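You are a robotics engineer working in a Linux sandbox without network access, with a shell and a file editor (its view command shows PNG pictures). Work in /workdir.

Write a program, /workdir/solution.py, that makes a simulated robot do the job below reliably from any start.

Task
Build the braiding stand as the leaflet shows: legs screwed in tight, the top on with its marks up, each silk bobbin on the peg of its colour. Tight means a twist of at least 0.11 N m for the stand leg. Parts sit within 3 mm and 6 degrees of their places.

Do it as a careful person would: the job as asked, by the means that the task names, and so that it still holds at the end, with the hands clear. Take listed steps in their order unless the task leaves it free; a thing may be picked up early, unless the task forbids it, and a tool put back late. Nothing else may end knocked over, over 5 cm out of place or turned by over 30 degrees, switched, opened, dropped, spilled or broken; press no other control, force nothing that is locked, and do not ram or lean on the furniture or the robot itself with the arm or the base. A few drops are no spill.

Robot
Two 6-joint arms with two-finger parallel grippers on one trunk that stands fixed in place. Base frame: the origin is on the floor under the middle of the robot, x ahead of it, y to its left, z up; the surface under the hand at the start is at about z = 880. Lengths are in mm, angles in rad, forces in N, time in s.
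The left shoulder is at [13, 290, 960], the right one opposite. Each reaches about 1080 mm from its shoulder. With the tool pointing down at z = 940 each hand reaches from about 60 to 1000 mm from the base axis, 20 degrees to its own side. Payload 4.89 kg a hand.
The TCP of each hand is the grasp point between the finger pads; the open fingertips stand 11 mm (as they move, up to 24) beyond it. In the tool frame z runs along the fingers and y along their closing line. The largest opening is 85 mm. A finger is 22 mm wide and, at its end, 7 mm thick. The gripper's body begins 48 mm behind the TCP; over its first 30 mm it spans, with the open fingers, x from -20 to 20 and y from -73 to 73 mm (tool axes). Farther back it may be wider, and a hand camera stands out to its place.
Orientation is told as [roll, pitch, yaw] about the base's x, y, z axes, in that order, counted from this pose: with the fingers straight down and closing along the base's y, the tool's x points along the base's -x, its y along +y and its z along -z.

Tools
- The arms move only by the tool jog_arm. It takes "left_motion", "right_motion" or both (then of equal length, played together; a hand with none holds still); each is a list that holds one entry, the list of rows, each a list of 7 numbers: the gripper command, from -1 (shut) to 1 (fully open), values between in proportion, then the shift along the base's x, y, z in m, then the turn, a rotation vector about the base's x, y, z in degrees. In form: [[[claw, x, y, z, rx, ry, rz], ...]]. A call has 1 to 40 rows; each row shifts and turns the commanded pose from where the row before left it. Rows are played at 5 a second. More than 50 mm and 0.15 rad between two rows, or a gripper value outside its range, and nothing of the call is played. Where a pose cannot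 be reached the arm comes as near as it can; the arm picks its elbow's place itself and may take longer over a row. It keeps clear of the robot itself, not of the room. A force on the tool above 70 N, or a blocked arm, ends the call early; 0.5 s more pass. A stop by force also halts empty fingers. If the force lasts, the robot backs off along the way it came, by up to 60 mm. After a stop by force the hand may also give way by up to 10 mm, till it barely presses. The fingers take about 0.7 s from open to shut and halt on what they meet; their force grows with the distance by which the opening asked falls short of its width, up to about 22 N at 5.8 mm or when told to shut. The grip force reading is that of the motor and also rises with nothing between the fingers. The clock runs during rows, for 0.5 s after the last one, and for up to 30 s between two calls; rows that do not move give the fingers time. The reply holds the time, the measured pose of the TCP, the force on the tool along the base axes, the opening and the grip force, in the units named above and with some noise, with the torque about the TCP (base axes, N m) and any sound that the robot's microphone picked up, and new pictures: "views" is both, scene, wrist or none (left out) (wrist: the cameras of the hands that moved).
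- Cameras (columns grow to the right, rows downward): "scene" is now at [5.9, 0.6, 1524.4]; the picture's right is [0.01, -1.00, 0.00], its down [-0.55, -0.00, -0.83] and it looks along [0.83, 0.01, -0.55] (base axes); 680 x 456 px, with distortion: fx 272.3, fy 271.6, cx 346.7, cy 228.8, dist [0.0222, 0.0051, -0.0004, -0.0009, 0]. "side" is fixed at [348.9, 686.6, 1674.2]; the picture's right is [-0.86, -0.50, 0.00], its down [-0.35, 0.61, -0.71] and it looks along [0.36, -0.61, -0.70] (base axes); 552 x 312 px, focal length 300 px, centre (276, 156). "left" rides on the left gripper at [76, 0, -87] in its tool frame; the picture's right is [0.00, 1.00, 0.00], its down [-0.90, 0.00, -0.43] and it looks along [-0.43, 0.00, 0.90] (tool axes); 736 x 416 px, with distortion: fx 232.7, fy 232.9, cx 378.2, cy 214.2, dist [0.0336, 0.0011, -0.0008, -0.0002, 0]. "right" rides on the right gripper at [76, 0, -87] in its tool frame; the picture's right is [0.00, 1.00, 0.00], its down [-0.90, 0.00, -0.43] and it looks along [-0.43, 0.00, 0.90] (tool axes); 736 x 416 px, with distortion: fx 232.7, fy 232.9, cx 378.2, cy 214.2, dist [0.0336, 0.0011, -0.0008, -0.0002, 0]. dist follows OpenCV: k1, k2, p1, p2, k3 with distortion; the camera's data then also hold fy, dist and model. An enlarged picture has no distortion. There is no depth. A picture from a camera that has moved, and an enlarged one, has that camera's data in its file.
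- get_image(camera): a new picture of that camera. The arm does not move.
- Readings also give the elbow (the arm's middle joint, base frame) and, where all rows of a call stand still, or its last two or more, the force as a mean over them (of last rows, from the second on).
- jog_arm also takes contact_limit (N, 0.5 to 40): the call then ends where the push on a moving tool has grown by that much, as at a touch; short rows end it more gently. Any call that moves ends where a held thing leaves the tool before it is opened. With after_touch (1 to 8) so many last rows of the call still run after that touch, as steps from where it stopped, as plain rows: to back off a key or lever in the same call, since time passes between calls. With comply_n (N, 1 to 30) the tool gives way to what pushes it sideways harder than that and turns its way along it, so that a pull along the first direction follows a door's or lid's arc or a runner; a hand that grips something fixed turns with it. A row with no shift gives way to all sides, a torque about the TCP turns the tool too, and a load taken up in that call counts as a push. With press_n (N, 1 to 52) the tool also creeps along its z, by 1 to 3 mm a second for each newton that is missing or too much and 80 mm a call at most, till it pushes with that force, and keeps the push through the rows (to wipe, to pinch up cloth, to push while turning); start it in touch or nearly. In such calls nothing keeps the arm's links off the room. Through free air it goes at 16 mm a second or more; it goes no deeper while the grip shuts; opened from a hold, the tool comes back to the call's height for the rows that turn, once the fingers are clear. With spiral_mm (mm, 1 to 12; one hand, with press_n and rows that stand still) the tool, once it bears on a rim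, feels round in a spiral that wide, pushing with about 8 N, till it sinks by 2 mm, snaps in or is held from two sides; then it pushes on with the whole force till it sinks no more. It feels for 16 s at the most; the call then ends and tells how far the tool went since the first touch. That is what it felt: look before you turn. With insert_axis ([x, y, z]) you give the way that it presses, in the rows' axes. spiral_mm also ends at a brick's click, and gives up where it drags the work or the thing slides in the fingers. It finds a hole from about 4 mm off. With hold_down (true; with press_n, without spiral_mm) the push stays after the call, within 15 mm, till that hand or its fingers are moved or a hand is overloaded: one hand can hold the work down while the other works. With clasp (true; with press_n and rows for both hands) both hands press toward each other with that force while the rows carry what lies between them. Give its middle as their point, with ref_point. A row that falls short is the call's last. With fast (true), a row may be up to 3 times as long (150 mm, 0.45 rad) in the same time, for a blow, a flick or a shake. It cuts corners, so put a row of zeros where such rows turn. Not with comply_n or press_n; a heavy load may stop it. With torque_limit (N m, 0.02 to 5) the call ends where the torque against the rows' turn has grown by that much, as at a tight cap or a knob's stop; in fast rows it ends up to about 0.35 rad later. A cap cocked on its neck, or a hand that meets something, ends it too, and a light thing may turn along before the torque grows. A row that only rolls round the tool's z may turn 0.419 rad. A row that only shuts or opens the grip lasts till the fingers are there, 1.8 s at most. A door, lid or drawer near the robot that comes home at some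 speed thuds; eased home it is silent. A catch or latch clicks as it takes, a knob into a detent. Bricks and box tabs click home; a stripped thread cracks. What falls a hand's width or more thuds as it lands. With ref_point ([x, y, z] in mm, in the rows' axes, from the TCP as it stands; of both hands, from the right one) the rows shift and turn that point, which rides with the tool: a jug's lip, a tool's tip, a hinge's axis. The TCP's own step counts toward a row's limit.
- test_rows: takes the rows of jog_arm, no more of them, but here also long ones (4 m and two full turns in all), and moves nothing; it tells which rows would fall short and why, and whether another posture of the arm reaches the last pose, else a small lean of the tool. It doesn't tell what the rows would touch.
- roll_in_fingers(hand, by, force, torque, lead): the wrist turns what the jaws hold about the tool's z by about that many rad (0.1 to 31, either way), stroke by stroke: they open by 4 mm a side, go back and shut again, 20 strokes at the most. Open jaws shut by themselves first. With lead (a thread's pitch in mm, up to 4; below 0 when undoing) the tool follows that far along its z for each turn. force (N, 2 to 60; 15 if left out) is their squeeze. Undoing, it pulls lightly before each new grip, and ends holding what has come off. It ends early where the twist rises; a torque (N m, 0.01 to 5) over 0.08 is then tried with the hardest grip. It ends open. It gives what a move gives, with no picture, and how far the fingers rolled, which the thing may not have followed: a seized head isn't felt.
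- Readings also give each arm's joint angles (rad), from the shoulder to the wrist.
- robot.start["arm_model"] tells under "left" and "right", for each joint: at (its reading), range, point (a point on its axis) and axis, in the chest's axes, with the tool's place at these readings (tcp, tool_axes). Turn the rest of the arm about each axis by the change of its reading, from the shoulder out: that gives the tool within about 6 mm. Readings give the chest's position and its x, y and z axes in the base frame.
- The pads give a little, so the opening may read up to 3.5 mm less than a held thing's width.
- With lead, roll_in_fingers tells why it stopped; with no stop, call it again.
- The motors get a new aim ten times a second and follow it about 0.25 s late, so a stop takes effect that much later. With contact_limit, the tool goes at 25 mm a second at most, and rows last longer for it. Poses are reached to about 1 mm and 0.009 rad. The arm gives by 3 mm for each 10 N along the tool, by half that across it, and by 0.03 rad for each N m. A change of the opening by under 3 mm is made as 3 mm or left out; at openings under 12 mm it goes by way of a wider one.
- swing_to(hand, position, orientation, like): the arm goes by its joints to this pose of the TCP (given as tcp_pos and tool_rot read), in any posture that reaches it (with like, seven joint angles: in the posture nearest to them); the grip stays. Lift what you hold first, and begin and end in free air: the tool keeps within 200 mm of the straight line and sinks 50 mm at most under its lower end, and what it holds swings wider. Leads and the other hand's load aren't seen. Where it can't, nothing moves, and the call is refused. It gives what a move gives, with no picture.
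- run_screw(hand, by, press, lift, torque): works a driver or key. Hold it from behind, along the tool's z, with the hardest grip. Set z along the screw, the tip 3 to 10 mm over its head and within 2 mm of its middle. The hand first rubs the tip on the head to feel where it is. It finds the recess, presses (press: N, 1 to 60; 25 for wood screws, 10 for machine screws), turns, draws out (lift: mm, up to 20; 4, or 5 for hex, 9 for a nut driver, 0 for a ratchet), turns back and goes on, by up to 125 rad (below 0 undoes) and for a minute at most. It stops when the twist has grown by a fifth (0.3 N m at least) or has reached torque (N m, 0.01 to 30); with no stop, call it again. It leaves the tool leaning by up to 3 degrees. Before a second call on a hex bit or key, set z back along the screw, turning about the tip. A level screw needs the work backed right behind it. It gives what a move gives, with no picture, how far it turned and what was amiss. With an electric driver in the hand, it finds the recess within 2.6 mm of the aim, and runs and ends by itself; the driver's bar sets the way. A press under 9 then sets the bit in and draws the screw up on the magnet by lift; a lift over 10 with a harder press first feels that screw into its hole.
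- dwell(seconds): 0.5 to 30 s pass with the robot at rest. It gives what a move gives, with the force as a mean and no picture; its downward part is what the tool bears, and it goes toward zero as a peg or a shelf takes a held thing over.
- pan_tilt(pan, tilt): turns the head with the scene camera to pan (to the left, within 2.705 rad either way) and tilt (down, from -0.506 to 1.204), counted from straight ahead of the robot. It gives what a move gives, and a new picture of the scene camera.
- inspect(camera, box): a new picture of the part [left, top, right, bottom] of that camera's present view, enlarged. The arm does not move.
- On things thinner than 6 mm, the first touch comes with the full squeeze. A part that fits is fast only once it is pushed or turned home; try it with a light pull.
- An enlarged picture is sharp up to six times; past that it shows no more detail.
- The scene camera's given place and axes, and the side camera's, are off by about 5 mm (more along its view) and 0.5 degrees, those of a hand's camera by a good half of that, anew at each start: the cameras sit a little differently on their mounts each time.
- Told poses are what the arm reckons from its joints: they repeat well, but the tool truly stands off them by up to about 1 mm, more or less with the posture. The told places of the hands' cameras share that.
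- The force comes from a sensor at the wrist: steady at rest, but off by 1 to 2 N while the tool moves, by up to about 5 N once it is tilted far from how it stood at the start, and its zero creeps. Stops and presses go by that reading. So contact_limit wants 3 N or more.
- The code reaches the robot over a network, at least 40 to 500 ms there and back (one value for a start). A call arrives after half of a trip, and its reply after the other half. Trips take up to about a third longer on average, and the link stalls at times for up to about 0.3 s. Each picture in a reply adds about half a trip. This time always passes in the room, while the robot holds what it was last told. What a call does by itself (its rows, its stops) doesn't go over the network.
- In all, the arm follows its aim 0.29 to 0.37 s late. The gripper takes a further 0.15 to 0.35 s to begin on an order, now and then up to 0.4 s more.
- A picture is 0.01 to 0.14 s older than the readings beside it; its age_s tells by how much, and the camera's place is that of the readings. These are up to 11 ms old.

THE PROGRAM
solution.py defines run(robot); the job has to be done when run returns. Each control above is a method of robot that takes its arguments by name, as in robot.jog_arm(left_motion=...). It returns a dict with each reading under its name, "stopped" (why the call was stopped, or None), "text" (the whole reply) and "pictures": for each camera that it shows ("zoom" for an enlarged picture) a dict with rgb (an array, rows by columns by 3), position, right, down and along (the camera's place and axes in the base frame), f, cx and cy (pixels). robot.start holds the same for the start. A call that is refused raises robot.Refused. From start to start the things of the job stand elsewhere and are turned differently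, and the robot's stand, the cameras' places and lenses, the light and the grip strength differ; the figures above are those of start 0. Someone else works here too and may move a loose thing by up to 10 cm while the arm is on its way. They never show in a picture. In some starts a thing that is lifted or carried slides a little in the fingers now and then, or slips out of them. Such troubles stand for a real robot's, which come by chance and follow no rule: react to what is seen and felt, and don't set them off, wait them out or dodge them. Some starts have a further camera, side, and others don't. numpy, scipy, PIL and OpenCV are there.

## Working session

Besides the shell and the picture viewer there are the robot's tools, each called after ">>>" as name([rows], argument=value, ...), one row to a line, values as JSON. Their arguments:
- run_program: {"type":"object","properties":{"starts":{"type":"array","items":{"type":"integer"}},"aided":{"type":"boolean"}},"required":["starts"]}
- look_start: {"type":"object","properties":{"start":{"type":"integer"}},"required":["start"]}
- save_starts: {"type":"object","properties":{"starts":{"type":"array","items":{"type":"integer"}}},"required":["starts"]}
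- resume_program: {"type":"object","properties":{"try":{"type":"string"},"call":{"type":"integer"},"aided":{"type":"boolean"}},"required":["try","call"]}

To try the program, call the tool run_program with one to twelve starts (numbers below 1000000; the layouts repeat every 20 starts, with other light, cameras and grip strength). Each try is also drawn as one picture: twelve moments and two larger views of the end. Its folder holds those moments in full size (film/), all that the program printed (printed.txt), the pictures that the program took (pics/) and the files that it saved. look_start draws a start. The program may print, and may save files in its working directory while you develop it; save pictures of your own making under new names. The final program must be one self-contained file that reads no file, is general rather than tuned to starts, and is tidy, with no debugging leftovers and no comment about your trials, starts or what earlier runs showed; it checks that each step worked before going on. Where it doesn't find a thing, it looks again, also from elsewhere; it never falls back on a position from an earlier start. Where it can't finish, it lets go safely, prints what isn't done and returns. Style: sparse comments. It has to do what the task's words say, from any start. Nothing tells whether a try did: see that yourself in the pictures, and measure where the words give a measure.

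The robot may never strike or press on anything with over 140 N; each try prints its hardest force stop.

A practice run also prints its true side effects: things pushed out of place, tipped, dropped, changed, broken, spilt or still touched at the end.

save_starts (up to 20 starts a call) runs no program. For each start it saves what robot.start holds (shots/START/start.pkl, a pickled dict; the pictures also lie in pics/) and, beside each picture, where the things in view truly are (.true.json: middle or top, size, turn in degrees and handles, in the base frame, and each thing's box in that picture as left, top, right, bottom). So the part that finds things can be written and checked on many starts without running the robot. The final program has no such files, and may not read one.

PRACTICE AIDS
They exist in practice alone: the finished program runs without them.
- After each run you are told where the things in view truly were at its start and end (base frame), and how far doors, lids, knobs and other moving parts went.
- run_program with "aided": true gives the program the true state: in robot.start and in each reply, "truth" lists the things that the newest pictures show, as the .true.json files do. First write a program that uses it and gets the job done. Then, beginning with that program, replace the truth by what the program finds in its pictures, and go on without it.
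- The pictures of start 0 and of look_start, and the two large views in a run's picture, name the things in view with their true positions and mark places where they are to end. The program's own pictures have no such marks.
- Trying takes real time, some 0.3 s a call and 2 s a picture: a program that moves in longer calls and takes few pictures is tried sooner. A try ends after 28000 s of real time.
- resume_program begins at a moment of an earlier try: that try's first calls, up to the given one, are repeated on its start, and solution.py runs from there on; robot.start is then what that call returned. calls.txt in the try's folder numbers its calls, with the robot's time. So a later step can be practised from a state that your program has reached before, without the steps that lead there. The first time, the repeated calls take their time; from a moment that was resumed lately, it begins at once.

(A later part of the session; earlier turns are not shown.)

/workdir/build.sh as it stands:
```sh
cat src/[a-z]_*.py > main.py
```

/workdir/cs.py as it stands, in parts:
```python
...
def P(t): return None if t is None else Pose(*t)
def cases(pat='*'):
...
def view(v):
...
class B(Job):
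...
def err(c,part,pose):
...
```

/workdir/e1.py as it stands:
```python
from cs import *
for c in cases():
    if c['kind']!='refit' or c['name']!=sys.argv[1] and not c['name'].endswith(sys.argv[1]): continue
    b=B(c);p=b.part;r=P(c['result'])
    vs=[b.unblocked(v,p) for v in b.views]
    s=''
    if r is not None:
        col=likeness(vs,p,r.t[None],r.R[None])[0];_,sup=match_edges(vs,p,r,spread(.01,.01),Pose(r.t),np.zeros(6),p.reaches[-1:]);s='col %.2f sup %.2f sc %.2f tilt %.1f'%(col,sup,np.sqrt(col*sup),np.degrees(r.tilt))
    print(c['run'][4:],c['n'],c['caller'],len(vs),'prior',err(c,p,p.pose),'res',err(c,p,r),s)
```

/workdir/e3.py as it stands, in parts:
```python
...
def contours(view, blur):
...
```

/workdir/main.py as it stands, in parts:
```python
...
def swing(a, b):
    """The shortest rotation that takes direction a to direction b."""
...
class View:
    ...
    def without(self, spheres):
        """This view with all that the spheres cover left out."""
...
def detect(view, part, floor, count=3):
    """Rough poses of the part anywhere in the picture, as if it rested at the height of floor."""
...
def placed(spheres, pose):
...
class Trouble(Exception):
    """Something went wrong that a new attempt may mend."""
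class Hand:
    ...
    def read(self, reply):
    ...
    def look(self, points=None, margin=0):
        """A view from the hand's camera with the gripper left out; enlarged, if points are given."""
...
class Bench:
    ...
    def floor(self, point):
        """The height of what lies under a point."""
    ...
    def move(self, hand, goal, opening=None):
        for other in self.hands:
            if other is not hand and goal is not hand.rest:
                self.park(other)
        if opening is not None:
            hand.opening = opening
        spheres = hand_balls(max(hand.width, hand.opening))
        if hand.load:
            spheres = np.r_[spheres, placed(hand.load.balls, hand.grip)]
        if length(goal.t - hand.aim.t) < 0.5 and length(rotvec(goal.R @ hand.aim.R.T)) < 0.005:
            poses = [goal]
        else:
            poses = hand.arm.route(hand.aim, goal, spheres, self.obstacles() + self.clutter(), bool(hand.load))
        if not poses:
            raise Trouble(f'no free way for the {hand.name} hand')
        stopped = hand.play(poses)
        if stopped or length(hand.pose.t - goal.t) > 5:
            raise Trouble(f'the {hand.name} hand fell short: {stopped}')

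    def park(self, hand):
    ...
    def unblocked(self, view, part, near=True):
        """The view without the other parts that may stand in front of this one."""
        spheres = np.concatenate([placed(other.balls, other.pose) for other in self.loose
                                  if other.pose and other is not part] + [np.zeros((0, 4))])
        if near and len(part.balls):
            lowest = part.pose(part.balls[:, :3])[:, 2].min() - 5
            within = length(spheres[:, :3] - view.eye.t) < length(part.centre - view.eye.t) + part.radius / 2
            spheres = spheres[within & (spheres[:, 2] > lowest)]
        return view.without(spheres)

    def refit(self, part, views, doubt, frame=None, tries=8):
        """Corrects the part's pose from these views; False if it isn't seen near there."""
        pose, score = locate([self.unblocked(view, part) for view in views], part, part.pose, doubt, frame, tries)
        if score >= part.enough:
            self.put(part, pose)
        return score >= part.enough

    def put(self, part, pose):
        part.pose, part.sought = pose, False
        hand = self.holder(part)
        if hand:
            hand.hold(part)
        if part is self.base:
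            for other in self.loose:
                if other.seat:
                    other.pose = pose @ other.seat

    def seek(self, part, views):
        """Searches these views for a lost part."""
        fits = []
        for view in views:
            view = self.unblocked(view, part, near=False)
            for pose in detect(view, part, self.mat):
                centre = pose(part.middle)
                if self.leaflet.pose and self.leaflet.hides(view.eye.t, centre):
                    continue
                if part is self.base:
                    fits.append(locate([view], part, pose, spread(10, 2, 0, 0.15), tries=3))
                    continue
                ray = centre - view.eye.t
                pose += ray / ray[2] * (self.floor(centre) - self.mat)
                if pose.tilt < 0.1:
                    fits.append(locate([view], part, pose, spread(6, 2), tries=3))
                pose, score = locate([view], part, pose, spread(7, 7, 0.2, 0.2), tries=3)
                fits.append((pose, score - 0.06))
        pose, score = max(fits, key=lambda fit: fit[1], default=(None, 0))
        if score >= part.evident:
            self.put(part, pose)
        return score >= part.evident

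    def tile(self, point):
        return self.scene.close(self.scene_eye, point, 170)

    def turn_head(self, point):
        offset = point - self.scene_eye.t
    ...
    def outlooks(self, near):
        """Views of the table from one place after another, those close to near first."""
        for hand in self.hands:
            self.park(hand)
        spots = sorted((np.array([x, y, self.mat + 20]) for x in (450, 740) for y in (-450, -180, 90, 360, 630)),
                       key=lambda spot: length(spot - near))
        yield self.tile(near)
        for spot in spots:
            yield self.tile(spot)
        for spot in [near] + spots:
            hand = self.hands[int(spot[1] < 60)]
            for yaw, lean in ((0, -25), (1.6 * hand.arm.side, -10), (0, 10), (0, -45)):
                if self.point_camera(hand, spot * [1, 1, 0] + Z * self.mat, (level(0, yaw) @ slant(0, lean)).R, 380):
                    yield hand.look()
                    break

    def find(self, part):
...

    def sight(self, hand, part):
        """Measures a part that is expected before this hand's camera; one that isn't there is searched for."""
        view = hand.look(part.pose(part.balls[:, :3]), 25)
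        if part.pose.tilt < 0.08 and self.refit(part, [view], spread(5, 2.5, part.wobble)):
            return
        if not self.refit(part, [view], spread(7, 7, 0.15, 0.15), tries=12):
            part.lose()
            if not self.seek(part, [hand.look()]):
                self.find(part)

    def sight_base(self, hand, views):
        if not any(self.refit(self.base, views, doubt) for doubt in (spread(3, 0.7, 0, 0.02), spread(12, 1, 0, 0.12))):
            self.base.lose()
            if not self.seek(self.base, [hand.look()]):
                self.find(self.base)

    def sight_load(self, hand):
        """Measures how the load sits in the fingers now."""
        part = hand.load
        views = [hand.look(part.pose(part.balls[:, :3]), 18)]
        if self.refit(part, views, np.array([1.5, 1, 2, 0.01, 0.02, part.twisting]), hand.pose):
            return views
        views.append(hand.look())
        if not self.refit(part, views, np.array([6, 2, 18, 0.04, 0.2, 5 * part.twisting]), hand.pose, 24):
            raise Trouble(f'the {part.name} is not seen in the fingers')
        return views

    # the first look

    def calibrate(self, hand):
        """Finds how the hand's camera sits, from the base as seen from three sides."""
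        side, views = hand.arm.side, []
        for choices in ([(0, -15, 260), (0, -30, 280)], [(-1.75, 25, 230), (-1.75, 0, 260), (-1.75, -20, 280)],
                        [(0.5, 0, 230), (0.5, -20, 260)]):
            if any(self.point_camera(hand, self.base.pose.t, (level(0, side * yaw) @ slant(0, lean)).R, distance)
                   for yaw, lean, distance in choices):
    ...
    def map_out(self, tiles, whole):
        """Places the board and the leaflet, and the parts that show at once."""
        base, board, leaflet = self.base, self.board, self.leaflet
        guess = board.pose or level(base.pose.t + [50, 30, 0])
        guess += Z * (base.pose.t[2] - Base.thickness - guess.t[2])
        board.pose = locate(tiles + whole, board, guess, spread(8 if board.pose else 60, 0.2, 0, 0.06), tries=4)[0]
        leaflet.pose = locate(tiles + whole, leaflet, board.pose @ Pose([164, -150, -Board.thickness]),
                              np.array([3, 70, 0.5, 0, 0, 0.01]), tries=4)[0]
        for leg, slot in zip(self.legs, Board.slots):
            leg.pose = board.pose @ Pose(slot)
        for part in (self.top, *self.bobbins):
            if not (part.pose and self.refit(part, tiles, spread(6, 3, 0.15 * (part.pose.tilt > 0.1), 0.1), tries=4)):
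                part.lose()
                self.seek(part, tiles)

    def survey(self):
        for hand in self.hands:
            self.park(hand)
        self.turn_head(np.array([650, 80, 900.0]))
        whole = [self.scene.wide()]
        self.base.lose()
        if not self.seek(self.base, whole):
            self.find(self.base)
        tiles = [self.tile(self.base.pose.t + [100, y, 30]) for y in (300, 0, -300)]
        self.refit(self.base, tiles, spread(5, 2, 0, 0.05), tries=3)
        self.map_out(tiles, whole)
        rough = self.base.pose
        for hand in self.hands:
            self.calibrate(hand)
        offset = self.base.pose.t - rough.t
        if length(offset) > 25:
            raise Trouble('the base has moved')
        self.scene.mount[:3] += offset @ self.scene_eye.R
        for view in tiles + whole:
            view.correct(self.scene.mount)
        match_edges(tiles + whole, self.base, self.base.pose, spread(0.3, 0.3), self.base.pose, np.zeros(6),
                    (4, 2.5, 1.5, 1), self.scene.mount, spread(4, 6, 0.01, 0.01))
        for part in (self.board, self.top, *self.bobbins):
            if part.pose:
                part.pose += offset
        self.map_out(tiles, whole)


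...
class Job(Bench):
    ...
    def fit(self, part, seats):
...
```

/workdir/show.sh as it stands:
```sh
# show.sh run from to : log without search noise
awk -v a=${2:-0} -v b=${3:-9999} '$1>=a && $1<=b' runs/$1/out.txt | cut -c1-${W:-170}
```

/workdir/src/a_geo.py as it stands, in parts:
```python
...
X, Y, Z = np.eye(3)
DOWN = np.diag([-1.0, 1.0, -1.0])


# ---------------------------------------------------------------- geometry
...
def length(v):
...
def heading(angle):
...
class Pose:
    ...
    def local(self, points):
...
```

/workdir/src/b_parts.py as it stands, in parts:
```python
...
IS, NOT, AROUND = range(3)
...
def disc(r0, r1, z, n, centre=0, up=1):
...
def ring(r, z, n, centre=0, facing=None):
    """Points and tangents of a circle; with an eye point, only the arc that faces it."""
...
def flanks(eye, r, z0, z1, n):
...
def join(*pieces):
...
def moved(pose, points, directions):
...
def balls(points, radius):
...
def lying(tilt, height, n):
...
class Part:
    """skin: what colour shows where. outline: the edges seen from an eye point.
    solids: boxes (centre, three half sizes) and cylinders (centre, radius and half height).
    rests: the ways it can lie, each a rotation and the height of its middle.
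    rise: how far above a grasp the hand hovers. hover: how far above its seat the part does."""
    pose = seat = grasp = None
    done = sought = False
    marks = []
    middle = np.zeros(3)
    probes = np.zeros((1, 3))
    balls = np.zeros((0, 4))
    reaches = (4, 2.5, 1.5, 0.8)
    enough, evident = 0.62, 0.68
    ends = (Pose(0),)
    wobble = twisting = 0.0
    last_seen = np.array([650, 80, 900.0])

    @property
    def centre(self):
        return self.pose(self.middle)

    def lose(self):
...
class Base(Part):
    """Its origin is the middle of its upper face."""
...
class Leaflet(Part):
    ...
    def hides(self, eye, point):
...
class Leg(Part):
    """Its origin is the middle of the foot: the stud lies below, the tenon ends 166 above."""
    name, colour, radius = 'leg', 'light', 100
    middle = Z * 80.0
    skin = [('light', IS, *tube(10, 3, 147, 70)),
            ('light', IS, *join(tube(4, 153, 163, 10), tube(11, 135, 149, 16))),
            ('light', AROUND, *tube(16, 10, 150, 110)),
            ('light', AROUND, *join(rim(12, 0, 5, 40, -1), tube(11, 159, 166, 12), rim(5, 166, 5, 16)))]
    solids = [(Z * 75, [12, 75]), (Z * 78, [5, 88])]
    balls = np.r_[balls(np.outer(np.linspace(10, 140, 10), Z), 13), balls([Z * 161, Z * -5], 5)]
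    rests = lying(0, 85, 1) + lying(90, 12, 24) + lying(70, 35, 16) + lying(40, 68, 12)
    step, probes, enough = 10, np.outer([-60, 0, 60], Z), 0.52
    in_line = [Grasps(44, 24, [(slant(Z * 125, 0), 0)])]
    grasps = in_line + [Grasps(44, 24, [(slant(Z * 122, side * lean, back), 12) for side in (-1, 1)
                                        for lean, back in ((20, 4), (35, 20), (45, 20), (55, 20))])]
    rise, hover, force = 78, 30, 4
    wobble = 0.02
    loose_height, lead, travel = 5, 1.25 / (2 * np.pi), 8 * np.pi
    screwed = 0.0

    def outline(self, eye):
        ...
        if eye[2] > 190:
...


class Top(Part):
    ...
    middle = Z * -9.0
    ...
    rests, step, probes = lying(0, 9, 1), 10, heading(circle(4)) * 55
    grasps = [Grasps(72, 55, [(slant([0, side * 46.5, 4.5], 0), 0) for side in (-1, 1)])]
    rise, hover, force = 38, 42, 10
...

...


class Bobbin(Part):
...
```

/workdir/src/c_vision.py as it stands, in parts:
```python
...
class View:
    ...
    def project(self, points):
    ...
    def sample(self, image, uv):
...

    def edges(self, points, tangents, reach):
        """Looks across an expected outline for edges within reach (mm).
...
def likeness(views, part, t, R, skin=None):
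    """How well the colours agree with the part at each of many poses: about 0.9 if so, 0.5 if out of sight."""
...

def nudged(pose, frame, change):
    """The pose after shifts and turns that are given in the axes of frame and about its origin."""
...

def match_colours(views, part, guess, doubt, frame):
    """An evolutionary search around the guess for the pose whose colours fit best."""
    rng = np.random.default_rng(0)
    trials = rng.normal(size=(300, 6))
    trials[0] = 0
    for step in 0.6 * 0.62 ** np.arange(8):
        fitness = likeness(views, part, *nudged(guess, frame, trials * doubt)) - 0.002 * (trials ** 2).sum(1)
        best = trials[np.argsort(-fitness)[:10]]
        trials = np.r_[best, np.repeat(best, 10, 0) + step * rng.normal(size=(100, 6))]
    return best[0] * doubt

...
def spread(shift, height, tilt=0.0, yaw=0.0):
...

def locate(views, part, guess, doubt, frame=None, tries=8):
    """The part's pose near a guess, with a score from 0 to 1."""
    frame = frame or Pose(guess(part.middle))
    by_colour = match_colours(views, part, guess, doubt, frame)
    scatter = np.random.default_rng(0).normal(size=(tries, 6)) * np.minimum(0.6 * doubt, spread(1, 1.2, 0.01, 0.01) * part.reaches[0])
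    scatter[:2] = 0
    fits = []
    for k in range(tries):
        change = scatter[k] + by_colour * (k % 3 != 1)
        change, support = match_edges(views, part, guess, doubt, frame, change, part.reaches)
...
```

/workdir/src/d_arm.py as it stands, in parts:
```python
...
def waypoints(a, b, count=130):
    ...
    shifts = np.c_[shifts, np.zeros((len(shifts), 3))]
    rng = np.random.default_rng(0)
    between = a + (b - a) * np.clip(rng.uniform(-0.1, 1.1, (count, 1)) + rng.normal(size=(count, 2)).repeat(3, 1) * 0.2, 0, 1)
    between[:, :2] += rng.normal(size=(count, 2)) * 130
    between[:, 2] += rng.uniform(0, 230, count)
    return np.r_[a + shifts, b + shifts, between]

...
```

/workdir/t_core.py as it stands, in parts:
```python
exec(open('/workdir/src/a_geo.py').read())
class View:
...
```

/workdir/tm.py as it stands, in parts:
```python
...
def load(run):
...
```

```bash
cd /workdir; W=150 sh show.sh 010_start5 205 226; python3 e1.py base | cut -c1-140
```

```text
 205  454.3     jog l 2 [722.7 171.6 924.9] q-0.67 F [ 0.5 -1.7  0.2] Tz 0.06 w 35.3  
 205  454.3    picked left lean 22 grip [ 1.87  0.38 11.99]
 206  456.1     jog l 5 [722.6 171.7 972.7] q-0.67 F [ 0.8 -1.5 -1.1] Tz 0.04 w 35.3  
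 206  456.1   SIGHT_LOAD left
 207  456.1       locate green bobbin 0.89 moved 0.9 [724.7 170.  961. ] tilt 0.0 yaw 0.0 ERR [-0.3  1.   1. ] (tilt 0 yaw 142.0)
 207  456.1    grip [ 0.99  0.31 12.3 ] [-0.37 -0.   -0.93]
 207  456.1   SET_DOWN left base
 208  463.0     jog l 23 [562.8 -88.  996.2] q1.22 F [ 0.2 -1.  -0.4] Tz 0.05 w 35.3  
 208  463.0   SIGHT_LOAD left
 209  463.0       locate green bobbin 0.92 moved 0.0 [565.8 -86.1 984.4] tilt 0.0 yaw 74.8 ERR [-0.2 -0.1  1.4] (tilt 0 yaw -143.0)
 209  463.0    grip [ 1.02  0.3  12.3 ] [-0.37 -0.   -0.93]
 210  463.0   SIGHT_BASE left
 210  463.0       locate base 0.70 moved 1.8 [602.9  15.5 917.4] tilt 0.0 yaw -0.1 ERR [ 0.9 -0.5  0.4] (tilt 0 yaw -90.0)
 211  466.1     jog l 13 [564.3 -88.4 971.6] q1.22 F [ 0.3 -0.8 -0.1] Tz 0.03 w 35.3 stopped in row 8 (left hand): the force on the tool changed by as
 212  467.2     jog l 2 [563.4 -88.6 996.6] q1.23 F [ 0.1 -1.2 -0.5] Tz 0.05 w 35.3  
 213  468.2     jog l 1 [563.3 -88.6 996.4] q1.23 F [ 0.4 -1.1 -0.5] Tz 0.06 w 35.3  
 213  468.2   SIGHT_LOAD left
 214  468.2       locate green bobbin 0.93 moved 0.1 [566.2 -86.9 984.8] tilt 0.4 yaw 75.3 ERR [0.2 0.1 0.8] (tilt 0 yaw -143.0)
 214  468.2    grip [ 1.01  0.28 12.2 ] [-0.38 -0.01 -0.92]
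 215  468.2   SIGHT_BASE left
 215  468.2       locate base 0.70 moved 0.2 [602.8  15.5 917.3] tilt 0.0 yaw -0.1 ERR [ 0.8 -0.5  0.3] (tilt 0 yaw -90.0)
 216  471.4     jog l 14 [563.6 -88.1 971. ] q1.22 F [ 0.1 -1.1 -0.4] Tz 0.07 w 35.3 stopped in row 9 (left hand): the force on the tool changed by as
 217  472.6     jog l 2 [563.7 -88.4 996.4] q1.22 F [ 0.6 -1.  -0.6] Tz 0.04 w 35.3  
 218  473.5     jog l 1 [563.6 -88.3 996.2] q1.22 F [ 0.4 -0.9 -0.6] Tz 0.04 w 35.3  
 218  473.5   SIGHT_LOAD left
 219  473.5       locate green bobbin 0.91 moved 0.2 [566.9 -86.6 984.3] tilt 0.0 yaw 74.8 ERR [-0.1  0.4  0.3] (tilt 0 yaw -144.0)
 219  473.5    grip [ 0.87  0.3  12.29] [-0.39 -0.01 -0.92]
 220  473.5   SIGHT_BASE left
 220  473.5       locate base 0.71 moved 0.1 [602.9  15.4 917.2] tilt 0.0 yaw -0.1 ERR [ 0.9 -0.6  0.2] (tilt 0 yaw -90.0)
 221  478.3     jog l 14 [562.9 -88.8 949. ] q1.22 F [ 0.1 -0.9  1.3] Tz 0.06 w 34.4 stopped in row 14 (left hand): the force on the tool changed by a
 221  478.3   LET_GO left green bobbin
 222  479.9     jog l 2 [563.8 -88.6 948.8] q1.22 F [ 0.2 -0.8  0.5] Tz 0.04 w 54.4  
 223  481.2     jog l 3 [563.5 -89.3 999.6] q1.22 F [ 0.4 -1.2  0.6] Tz 0.06 w 54.4  
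 224  481.2   SIGHT_BASE left
 224  481.2       locate base 0.64 moved 0.4 [603.3  15.5 917.3] tilt 0.0 yaw -0.1 ERR [ 1.3 -0.5  0.3] (tilt 0 yaw -90.0)
 224  481.2   SIGHT left green bobbin
 225  481.2       locate green bobbin 0.88 moved 0.7 [566.8 -86.7 937. ] tilt 0.0 yaw 74.7 ERR [0.8 0.3 1. ] (tilt 0 yaw -149.0)
 225  481.2 FIT yellow bobbin
 225  481.2   PICK yellow bobbin
 226  487.2     jog l 19 [ 329.3  520.2 1199.2] q-0.84 F [ 0.7  0.7 -0.1] Tz 0.02 w 54.4  
start0 7 survey 3 prior [nan nan nan] res [nan nan nan] col 0.86 sup 0.90 sc 0.88 tilt 0.0
start0 30 sight_base 1 prior [0.1 0.8 0.3] res [0.2 0.9 0.1] col 0.90 sup 0.92 sc 0.91 tilt 0.0
start0 52 sight_base 1 prior [0.2 0.9 0.1] res [0.1 1.2 0.2] col 0.85 sup 0.96 sc 0.90 tilt 0.0
start0 62 sight_base 1 prior [0.1 1.2 0.2] res [-0.2  1.2  0.4] col 0.92 sup 0.95 sc 0.94 tilt 0.0
start0 84 sight_base 1 prior [-0.2  0.2  0.4] res [ 0.3 -0.1  0.4] col 0.85 sup 0.91 sc 0.88 tilt 0.0
start0 94 sight_base 1 prior [ 0.3 -0.1  0.4] res [-0.2  0.6  0.1] col 0.91 sup 0.91 sc 0.91 tilt 0.0
start0 352 sight_base 1 prior [-0.2  0.6  0.1] res [-1.   0.7 -0.1] col 0.86 sup 0.91 sc 0.89 tilt 0.0
start0 362 sight_base 1 prior [-1.   0.7 -0.1] res [-0.6  0.7  0.3] col 0.90 sup 0.93 sc 0.91 tilt 0.0
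start0 384 sight_base 1 prior [-0.6  0.7  0.3] res [-0.3  0.9  0.5] col 0.75 sup 0.94 sc 0.84 tilt 0.0
start12 7 survey 3 prior [nan nan nan] res [nan nan nan] col 0.79 sup 0.92 sc 0.85 tilt 0.0
start12 31 sight_base 1 prior [ 0.1 -0.4 -0.6] res [ 0.  -0.4 -0.7] col 0.79 sup 0.94 sc 0.86 tilt 0.0
start12 34 sight_base 1 prior [ 0.  -0.4 -0.7] res [ 0.1 -0.8 -0.5] col 0.86 sup 0.94 sc 0.90 tilt 0.0
start12 56 sight_base 1 prior [ 0.1 -0.8 -0.5] res [-0.3 -1.1 -0.4] col 0.85 sup 0.94 sc 0.89 tilt 0.0
start12 66 sight_base 1 prior [-0.3 -1.1 -0.4] res [ 0.  -0.3 -0.7] col 0.82 sup 0.93 sc 0.87 tilt 0.0
start12 88 sight_base 1 prior [ 0.  -0.3 -0.7] res [-0.1  0.1 -0.6] col 0.85 sup 0.93 sc 0.89 tilt 0.0
start12 98 sight_base 1 prior [-0.1  0.1 -0.6] res [ 0.4 -0.3 -0.4] col 0.84 sup 0.94 sc 0.89 tilt 0.0
start12 120 sight_base 1 prior [ 0.4 -0.3 -0.4] res [-0.  -0.6 -0.5] col 0.82 sup 0.90 sc 0.86 tilt 0.0
start12 130 sight_base 1 prior [-0.  -0.6 -0.5] res [ 0.3 -0.1 -0.5] col 0.93 sup 0.92 sc 0.92 tilt 0.0
start12 152 sight_base 1 prior [ 0.3 -0.1 -0.5] res [ 0.1 -0.2 -0.6] col 0.72 sup 0.93 sc 0.82 tilt 0.0
start2 7 survey 3 prior [nan nan nan] res [nan nan nan] col 0.92 sup 0.91 sc 0.92 tilt 0.0
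start2 39 sight_base 1 prior [0.3 0.1 0.8] res [0.3 0.4 0.8] col 0.85 sup 0.94 sc 0.90 tilt 0.0
start2 61 sight_base 1 prior [0.3 0.4 0.8] res [0.6 0.1 1. ] col 0.84 sup 0.93 sc 0.88 tilt 0.0
start2 71 sight_base 1 prior [0.6 0.1 1. ] res [0.2 0.8 0.7] col 0.85 sup 0.93 sc 0.89 tilt 0.0
start2 76 sight_base 1 prior [0.2 0.8 0.7] res [0.2 1.  0.6] col 0.85 sup 0.94 sc 0.89 tilt 0.0
start2 106 sight_base 1 prior [ 0.2 -0.   0.6] res [ 0.7 -0.5 -1. ] col 0.84 sup 0.97 sc 0.90 tilt 0.0
start2 121 sight_base 1 prior [ 0.7 -0.5 -1. ] res [ 0.5 -0.3  0.4] col 0.79 sup 0.95 sc 0.86 tilt 0.0
start2 143 sight_base 1 prior [ 0.5 -0.3  0.4] res [ 0.5 -0.9  0.9] col 0.88 sup 0.92 sc 0.90 tilt 0.0
start2 153 sight_base 1 prior [ 0.5 -0.9  0.9] res [ 0.5 -0.1  0.7] col 0.90 sup 0.96 sc 0.93 tilt 0.0
start2 175 sight_base 1 prior [0.5 0.9 0.7] res [0.8 0.1 0.8] col 0.77 sup 0.96 sc 0.86 tilt 0.0
start5 7 survey 3 prior [nan nan nan] res [nan nan nan] col 0.87 sup 0.95 sc 0.91 tilt 0.0
start5 30 sight_base 1 prior [-0.1  0.8  1.3] res [-0.4  0.2  1.1] col 0.91 sup 0.95 sc 0.93 tilt 0.0
start5 52 sight_base 1 prior [-0.4  0.2  1.1] res [0.1 0.2 1.3] col 0.85 sup 0.97 sc 0.91 tilt 0.0
start5 62 sight_base 1 prior [0.1 0.2 1.3] res [-0.3  0.7  1. ] col 0.83 sup 0.96 sc 0.89 tilt 0.0
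start5 84 sight_base 1 prior [-0.3  0.7  1. ] res [0.1 0.8 1.3] col 0.94 sup 0.96 sc 0.95 tilt 0.0
start5 94 sight_base 1 prior [0.1 0.8 1.3] res [0.1 0.5 1. ] col 0.90 sup 0.93 sc 0.92 tilt 0.0
start5 97 sight_base 1 prior [0.1 0.5 1. ] res [-0.   0.6  1.2] col 0.90 sup 0.93 sc 0.92 tilt 0.0
start5 119 sight_base 1 prior [-0.  -0.4  1.2] res [ 0.4 -0.4  1.5] col 0.83 sup 0.90 sc 0.87 tilt 0.0
start5 129 sight_base 1 prior [ 0.4 -0.4  1.5] res [ 0.1 -0.1  1.4] col 0.93 sup 0.92 sc 0.92 tilt 0.0
start5 151 sight_base 1 prior [ 0.1 -0.1  1.4] res [0.5 0.2 1.5] col 0.76 sup 0.92 sc 0.84 tilt 0.0
start5 167 sight_base 1 prior [0.6 0.1 0.4] res [ 0.6 -0.3  0.9] col 0.59 sup 0.80 sc 0.69 tilt 0.0
start5 179 sight_base 1 prior [ 0.6 -0.3  0.9] res [-0.5  0.4  0.7] col 0.80 sup 0.92 sc 0.86 tilt 0.0
start5 183 sight_base 1 prior [-0.5  0.4  0.7] res [-0.6  0.5  0.5] col 0.80 sup 0.93 sc 0.86 tilt 0.0
start5 194 sight_base 1 prior [-0.6  0.5  0.5] res [-0.4  0.2  1.1] col 0.70 sup 0.89 sc 0.79 tilt 0.0
start5 198 sight_base 1 prior [-0.4  0.2  1.1] res [-0.4  0.5  1.3] col 0.77 sup 0.88 sc 0.83 tilt 0.0
start5 210 sight_base 1 prior [-0.4  0.5  1.3] res [ 0.9 -0.5  0.4] col 0.57 sup 0.85 sc 0.70 tilt 0.0
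start5 215 sight_base 1 prior [ 0.9 -0.5  0.4] res [ 0.8 -0.5  0.3] col 0.58 sup 0.85 sc 0.70 tilt 0.0
start5 220 sight_base 1 prior [ 0.8 -0.5  0.3] res [ 0.9 -0.6  0.2] col 0.58 sup 0.87 sc 0.71 tilt 0.0
start5 224 sight_base 1 prior [ 0.9 -0.6  0.2] res [ 1.3 -0.5  0.3] col 0.49 sup 0.84 sc 0.64 tilt 0.0
start5 264 sight_base 1 prior [ 1.3 -0.5  0.3] res [ 0.5 -0.9  0.8] col 0.66 sup 0.91 sc 0.78 tilt 0.0
start5 268 sight_base 1 prior [ 0.5 -0.9  0.8] res [ 0.4 -0.6  0.8] col 0.62 sup 0.86 sc 0.73 tilt 0.0
```

```bash
cd /workdir; python3 e2.py base start5:179 start5:194 start5:210 start5:264 start5:224 start5:167
```

```text
(no output)
```

View /workdir/v/e2.png

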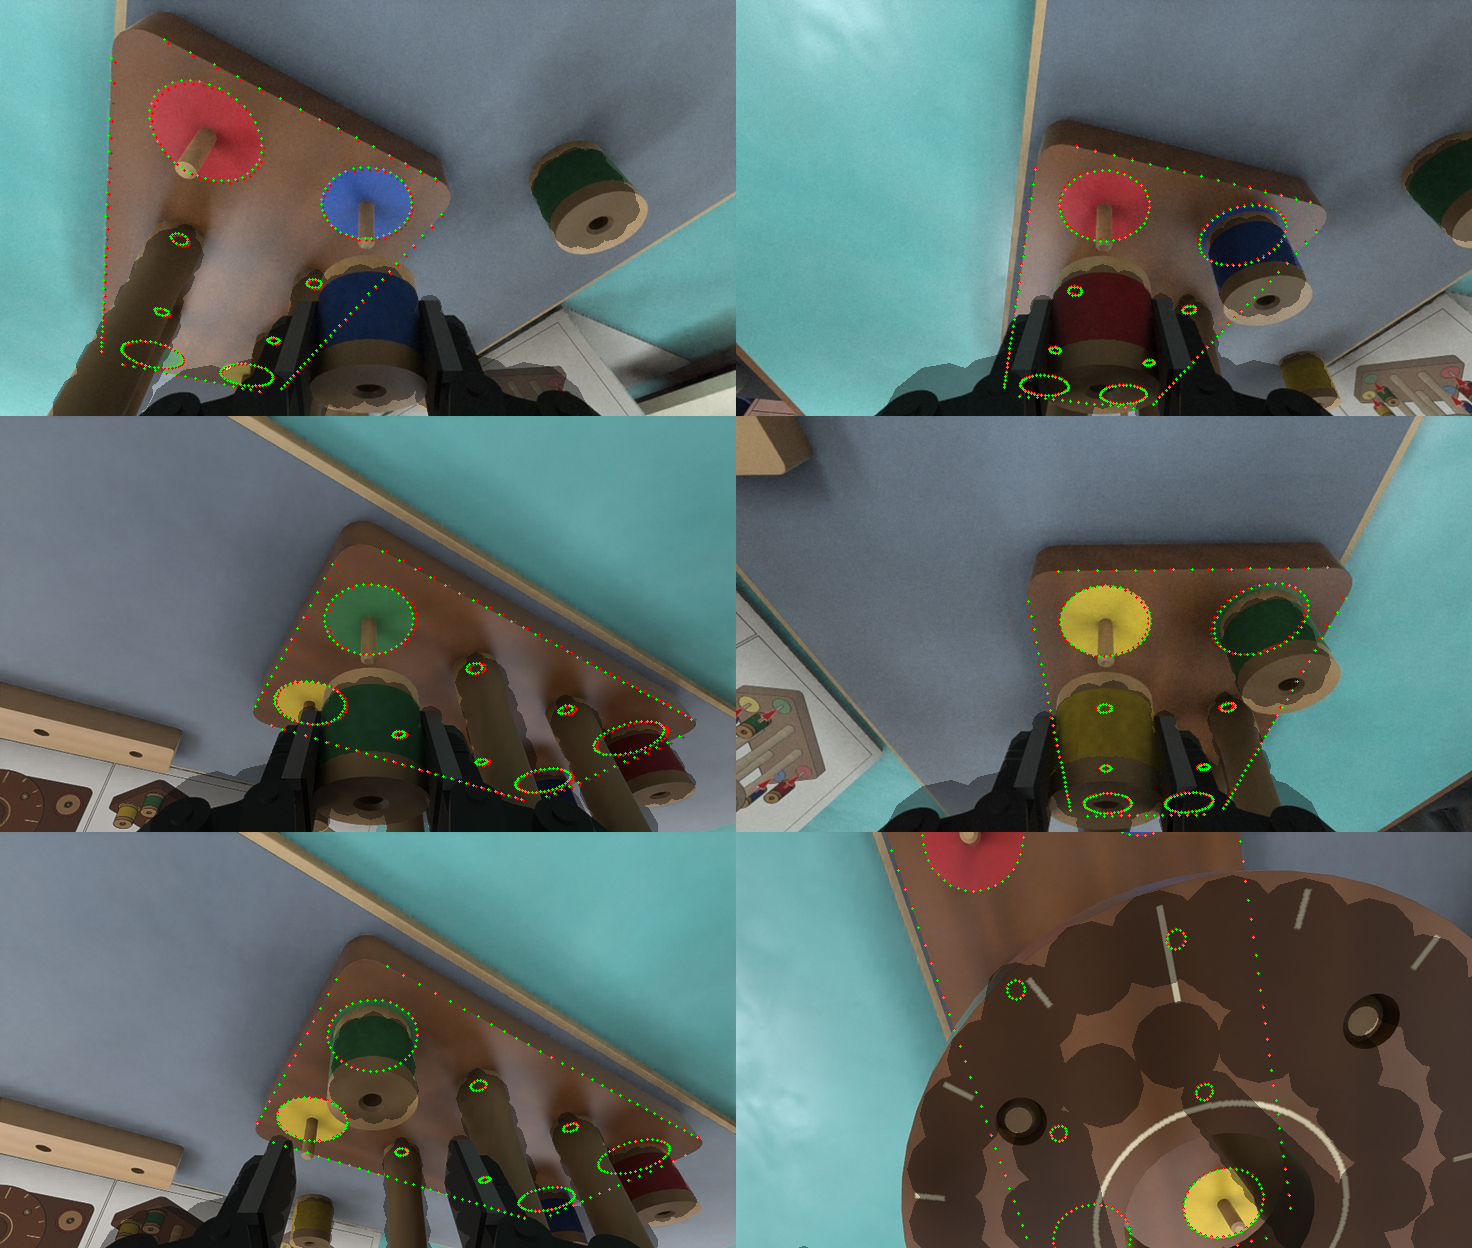

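```bash
cd /workdir; cp -r src src_010; python3 - <<'EOF'
import re
def sub(f,a,b,n=1):
    s=open(f).read();assert s.count(a)>=1,(f,a);assert n==0 or s.count(a)==n,(f,a,s.count(a));open(f,'w').write(s.replace(a,b))
c='src/c_vision.py'
sub(c,'''    def edges(self, points, tangents, reach):''','''    def contours(self, blur):
        """The edges round each pixel as a vector: twice the angle of their normal, and their strength."""
        if blur not in self.maps:
            gx, gy = (cv2.Sobel(self.image, cv2.CV_32F, *order, scale=0.25) for order in ((1, 0), (0, 1)))
            xx, xy, yy = (cv2.blur((a * b).sum(2), (3, 3)) for a, b in ((gx, gx), (gx, gy), (gy, gy)))
            field = np.dstack([xx - yy, 2 * xy]) / (xx + yy + 60)[..., None]
            self.maps[blur] = cv2.GaussianBlur(field, (0, 0), blur) * blur ** 0.5
        return self.maps[blur]

    def edges(self, points, tangents, reach):''')
sub(c,'''def nudged(pose, frame, change):''','''def edginess(view, part, guess, t, R):
    """How much of the part's outline runs near edges, at each of many poses that are close to the guess."""
    points, tangents = part.outline(guess.local(view.eye.t))
    along = view.project(guess(points + 0.1 * tangents)) - view.project(guess(points))
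    expected = -heading(2 * np.arctan2(along[:, 1], along[:, 0]))[:, :2]
    blur = int(np.clip(0.5 + 0.35 * part.reaches[0] * view.focal[0] / length(guess(part.middle) - view.eye.t), 1, 12))
    uv = view.project(t[:, None] + points @ R.transpose(0, 2, 1))
    return ((view.sample(view.contours(blur), uv) * expected).sum(2) * view.sample(view.clear, uv)).mean(1)


def nudged(pose, frame, change):''')
sub(c,'''def match_colours(views, part, guess, doubt, frame):
    """An evolutionary search around the guess for the pose whose colours fit best."""
    rng = np.random.default_rng(0)
    trials = rng.normal(size=(300, 6))
    trials[0] = 0
    for step in 0.6 * 0.62 ** np.arange(8):
        fitness = likeness(views, part, *nudged(guess, frame, trials * doubt)) - 0.002 * (trials ** 2).sum(1)
        best = trials[np.argsort(-fitness)[:10]]
        trials = np.r_[best, np.repeat(best, 10, 0) + step * rng.normal(size=(100, 6))]
''','''def match_roughly(views, part, guess, doubt, frame):
    """An evolutionary search around the guess for the pose that fits the colours and edges best."""
    trials = RANDOM.normal(size=(400, 6))
    trials[0] = 0
    for step in 0.6 * 0.65 ** np.arange(9):
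        t, R = nudged(guess, frame, trials * doubt)
        fitness = likeness(views, part, t, R) + np.mean([edginess(view, part, guess, t, R) for view in views], 0)
        best = trials[np.argsort(0.002 * (trials ** 2).sum(1) - fitness)[:10]]
        trials = np.r_[best, np.repeat(best, 10, 0) + step * RANDOM.normal(size=(100, 6))]
''')
sub(c,'''def locate(views, part, guess, doubt, frame=None, tries=8):''','''def locate(views, part, guess, doubt, frame=None, tries=6):''')
sub(c,'''    by_colour = match_colours(views, part, guess, doubt, frame)
    scatter = np.random.default_rng(0).normal(size=(tries, 6)) * np.minimum(0.6 * doubt, spread(1, 1.2, 0.01, 0.01) * part.reaches[0])
''','''    rough = match_roughly(views, part, guess, doubt, frame)
    scatter = RANDOM.normal(size=(tries, 6)) * np.minimum(0.6 * doubt, spread(1, 1.2, 0.01, 0.01) * part.reaches[0])
''')
sub(c,'by_colour * (k % 3 != 1)','rough * (k != 1)')
sub('src/a_geo.py','''DOWN = np.diag([-1.0, 1.0, -1.0])
''','''DOWN = np.diag([-1.0, 1.0, -1.0])
RANDOM = np.random.default_rng(0)
''')
sub('src/d_arm.py','''    rng = np.random.default_rng(0)
    between = a + (b - a) * np.clip(rng.uniform(-0.1, 1.1, (count, 1)) + rng.normal(size=(count, 2)).repeat(3, 1) * 0.2, 0, 1)
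    between[:, :2] += rng.normal(size=(count, 2)) * 130
    between[:, 2] += rng.uniform(0, 230, count)
''','''    progress = RANDOM.uniform(-0.1, 1.1, (count, 1)) + RANDOM.normal(size=(count, 2)).repeat(3, 1) * 0.2
    between = a + (b - a) * np.clip(progress, 0, 1)
    between[:, :2] += RANDOM.normal(size=(count, 2)) * 130
    between[:, 2] += RANDOM.uniform(0, 230, count)
''')
b='src/b_parts.py'
s=open(b).read()+'''

class Peg(Part):
    """One peg with its coloured spot, in the frame of the base."""
    name, radius = 'peg', 0

    def __init__(self, colour):
        self.middle = Base.pegs[colour]
        self.skin = [(colour, IS, *disc(11, 20, 0, 30, self.middle)), (colour, NOT, *disc(23, 26, 0, 30, self.middle))]

    def outline(self, eye):
        return moved(Pose(self.middle), *join(ring(21, 0.2, 72), flanks(eye - self.middle, 4, 3, 23, 8)))
'''
open(b,'w').write(s)
EOF
sh build.sh; cat > e5.py <<'EOF'
from cs import *
C=cases('010_start5')
for n,col in ((179,'blue'),(194,'red'),(210,'green'),(215,'green'),(220,'green'),(264,'yellow')):
    c=next(c for c in C if c['n']==n and c['name']=='base');b=B(c);r=P(c['result']);pg=Peg(col)
    h=next(c for c in C if c['n']==n-1 and c['name'].endswith('bobbin'))
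    v=b.unblocked(b.views[0],b.base)
    out=[]
    for d in (spread(1.5,1),spread(1.5,3),spread(1.5,0.01)):
        p,s=locate([v],pg,r,d);out.append('%s %.2f'%(p(pg.middle)-r(pg.middle),s))
    print(n,'base err',err(c,b.base,r),'at peg',r(pg.middle)-[602,16,916]-pg.middle,'shift',*out,'bobbin err',err(h,Bobbin(col),P(h['result'])))
print([t for t in c['truth'] if 'base' in t['name']])
EOF
python3 e5.py
```

```text
179 base err [-0.5  0.4  0.7] at peg [-0.1  0.3  0.7] shift [-0.1  0.2  0.4] 0.90 [-0.2  0.3  0.5] 0.90 [-0.  -0.1  0. ] 0.88 bobbin err [-0.1  1.1  0.9]
194 base err [-0.4  0.2  1.1] at peg [-0.   0.3  1.1] shift [-0.1  0.1  0.2] 0.90 [-0.1  0.1  0.2] 0.90 [-0.1  0.   0. ] 0.89 bobbin err [-0.6  1.2  1.8]
210 base err [ 0.9 -0.5  0.4] at peg [ 0.7 -0.4  0.4] shift [0.  0.1 0. ] 0.89 [0.  0.1 0. ] 0.89 [0.  0.1 0. ] 0.89 bobbin err [-0.2 -0.1  1.4]
215 base err [ 0.8 -0.5  0.3] at peg [ 0.6 -0.5  0.3] shift [-0.1  0.1  0.1] 0.89 [-0.1  0.1  0.2] 0.89 [0.  0.1 0. ] 0.89 bobbin err [0.2 0.1 0.8]
220 base err [ 0.9 -0.6  0.2] at peg [ 0.7 -0.5  0.2] shift [-0.   0.1  0.1] 0.89 [-0.   0.1  0.1] 0.89 [0.  0.1 0. ] 0.89 bobbin err [-0.1  0.4  0.3]
264 base err [ 0.5 -0.9  0.8] at peg [ 0.2 -1.   0.8] shift [ 0.  -0.   0.1] 0.91 [ 0.  -0.   0.1] 0.91 [0.1 0.  0. ] 0.90 bobbin err [-0.3 -1.   1.1]
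[{'name': 'braiding stand base', 'centre': [602.0, 16.0, 917.0], 'size': [260.0, 140.0, 50.0], 'yaw': -90.0, 'tilt': 0, 'foot_top_z': [892.0, 942.0]}]
```

```bash
cd /workdir; cp src_010/b_parts.py src/b_parts.py; cat > ed.py <<'EOF'
def sub(f,a,b,n=1):
    s=open(f).read();assert s.count(a)>=1,(f,a);assert n==0 or s.count(a)==n,(f,a,s.count(a));open(f,'w').write(s.replace(a,b))
def between(f,a,b,new):
    s=open(f).read();i=s.index(a);j=s.index(b,i+1);open(f,'w').write(s[:i]+new+s[j:])
A,B,C,D,E,F,G=('src/'+n+'.py' for n in 'a_geo b_parts c_vision d_arm e_hand f_bench g_job'.split())
EOF
python3 - <<'EOF'
from ed import *
sub(B,'''    pose = seat = grasp = None
''','''    pose = seat = grasp = taken_from = None
''')
sub(B,'''    enough, evident = 0.62, 0.68
''','')
sub(B,'''    step, probes, enough = 10, np.outer([-60, 0, 60], Z), 0.52
''','''    step, probes = 10, np.outer([-60, 0, 60], Z)
''')
sub(B,'lying(0, 85, 1) + lying(90, 12, 24)','lying(0, 82, 1) + lying(90, 12, 24)')
sub(B,'rise, hover, force = 78, 30, 4','rise, hover, force = 78, 36, 4')
sub(B,'side * 46.5, 4.5]','side * 46.5, 5]')
between(F,'''        if hand.load:
            spheres = np.r_[spheres, placed''','''        if length(goal.t - hand.aim.t) < 0.5''','''        if hand.load:
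            sagged = Pose(-20 * hand.aim.R[2]) @ hand.grip
            spheres = np.r_[spheres, placed(hand.load.balls, hand.grip), placed(hand.load.balls[-2:], sagged)]
''')
sub(F,'''        return view.without(spheres)
''','''        return view.without(spheres + [0, 0, 0, 2.5])
''')
between(F,'    def refit(','    def put(','''    def refit(self, part, views, *doubts, frame=None, enough=0.6):
        """Corrects the part's pose from these views, with one doubt after another until the fit is sure.
        False if it isn't seen near there."""
        views, best = [self.unblocked(view, part) for view in views], None
        for doubt in doubts:
            pose, score = locate(views, part, part.pose, doubt, frame)
            if score > enough:
                best, enough = pose, score + 0.02
            if score > 0.8:
                break
        if best:
            self.put(part, best)
        return bool(best)

''')
between(F,'    def seek(','    def tile(','''    def seek(self, part, views):
        """Searches these views for a lost part. A likely pose needs less evidence than an odd one."""
        fits = []
        for view in views:
            view = self.unblocked(view, part, near=False)
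            if part.taken_from:
                pose, score = locate([view], part, part.taken_from, spread(3, 1, 0.01, 0.02))
                fits.append((pose, score + 0.05))
            for pose in detect(view, part, self.mat):
                centre = pose(part.middle)
                if self.leaflet.pose and self.leaflet.hides(view.eye.t, centre):
                    continue
                if part is self.base:
                    fits.append(locate([view], part, pose, spread(10, 2, 0, 0.15), tries=3))
                    continue
                ray = centre - view.eye.t
                pose += ray / ray[2] * (self.floor(centre) - self.mat)
                if pose.tilt < 0.1:
                    fits.append(locate([view], part, pose, spread(6, 2), tries=3))
                pose, score = locate([view], part, pose, spread(7, 7, 0.2, 0.2), tries=3)
                fits.append((pose, score - 0.06))
        pose, score = max(fits, key=lambda fit: fit[1], default=(None, 0))
        if score > 0.68:
            self.put(part, pose)
        return score > 0.68

''')
sub(F,'''        for hand in self.hands:
            self.park(hand)
        spots = sorted(''','''        for hand in self.hands:
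            if length(hand.aim.t - hand.rest.t) > 5:
                yield hand.look()
                self.park(hand)
        spots = sorted(''')
between(F,'    def sight(','    # the first look','''    def sight(self, hand, part):
        """Measures a part that is expected before this hand's camera; one that isn't there is searched for."""
        doubts = [spread(5, 2, part.wobble)] * (part.pose.tilt < 0.08) + [spread(6, 6, 0.1, 0.1)] * 2
        if not self.refit(part, [hand.look(part.pose(part.balls[:, :3]), 25)], *map(np.array, doubts)):
            part.lose()
            self.find(part)

    def sight_base(self, views):
        if not (self.refit(self.base, views, spread(3, 0.7, 0, 0.02), enough=0.58)
                or self.refit(self.base, views, spread(12, 1, 0, 0.12))):
            self.base.lose()
            self.find(self.base)

    def sight_load(self, hand):
        """Measures how the load sits in the fingers now: as before, slid down, or turned as well."""
        part = hand.load
        frame = Pose(hand.pose.t, swing(hand.pose.axis, -Z) @ hand.pose.R)
        doubts = np.array([[1.5, 1, 2, 0.01, 0.02, 1], [1.5, 1, 14, 0.01, 0.02, 1], [5, 1.5, 10, 0.03, 0.15, 5]])
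        doubts[:, 5] *= part.twisting
        if not (self.refit(part, [hand.look(part.pose(part.balls[:, :3]), 22)], *doubts, frame=frame)
                or self.refit(part, [hand.look()], *doubts, *2 * doubts[1:], *2 * doubts[1:], frame=frame, enough=0.52)):
            raise Trouble(f'the {part.name} is not seen in the fingers')

''')
sub(F,'''0.15 * (part.pose.tilt > 0.1), 0.1), tries=4)):''','''0.15 * (part.pose.tilt > 0.1), 0.1))):''')
sub(F,'''spread(5, 2, 0, 0.05), tries=3)''','''spread(5, 2, 0, 0.05))''')
EOF
grep -n 'sight_base\|refit\|enough\|evident' src/*.py
```

```text
src/f_bench.py:90:    def refit(self, part, views, *doubts, frame=None, enough=0.6):
src/f_bench.py:96:            if score > enough:
src/f_bench.py:97:                best, enough = pose, score + 0.02
src/f_bench.py:175:        if not self.refit(part, [hand.look(part.pose(part.balls[:, :3]), 25)], *map(np.array, doubts)):
src/f_bench.py:179:    def sight_base(self, views):
src/f_bench.py:180:        if not (self.refit(self.base, views, spread(3, 0.7, 0, 0.02), enough=0.58)
src/f_bench.py:181:                or self.refit(self.base, views, spread(12, 1, 0, 0.12))):
src/f_bench.py:191:        if not (self.refit(part, [hand.look(part.pose(part.balls[:, :3]), 22)], *doubts, frame=frame)
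src/f_bench.py:192:                or self.refit(part, [hand.look()], *doubts, *2 * doubts[1:], *2 * doubts[1:], frame=frame, enough=0.52)):
src/f_bench.py:228:            if not (part.pose and self.refit(part, tiles, spread(6, 3, 0.15 * (part.pose.tilt > 0.1), 0.1))):
src/f_bench.py:241:        self.refit(self.base, tiles, spread(5, 2, 0, 0.05))
src/g_job.py:112:        if not self.refit(part, [view], spread(2, 2, 0.02, 0.02), tries=3) or length(part.centre - before) > 5:
src/g_job.py:132:        if score >= tenons.enough:
src/g_job.py:134:        return score >= tenons.enough
src/g_job.py:148:                self.sight_base(hand, [hand.look(host.pose(seat.t * [1, 1, 0]), 100)])
src/g_job.py:150:                self.refit(host, [hand.look(host.pose(seat.t), 100)], spread(3, 0.5, 0, 0.005))
src/g_job.py:246:        self.sight_base(hand, views[1:])
src/g_job.py:247:        if not self.refit(leg, views, spread(2, 3, 0.01)) or not self.sits(leg, Pose(hole), 2):
src/g_job.py:266:            self.sight_base(hand, [hand.look(self.base.pose(seat.t * [1, 1, 0]), 100)])
```

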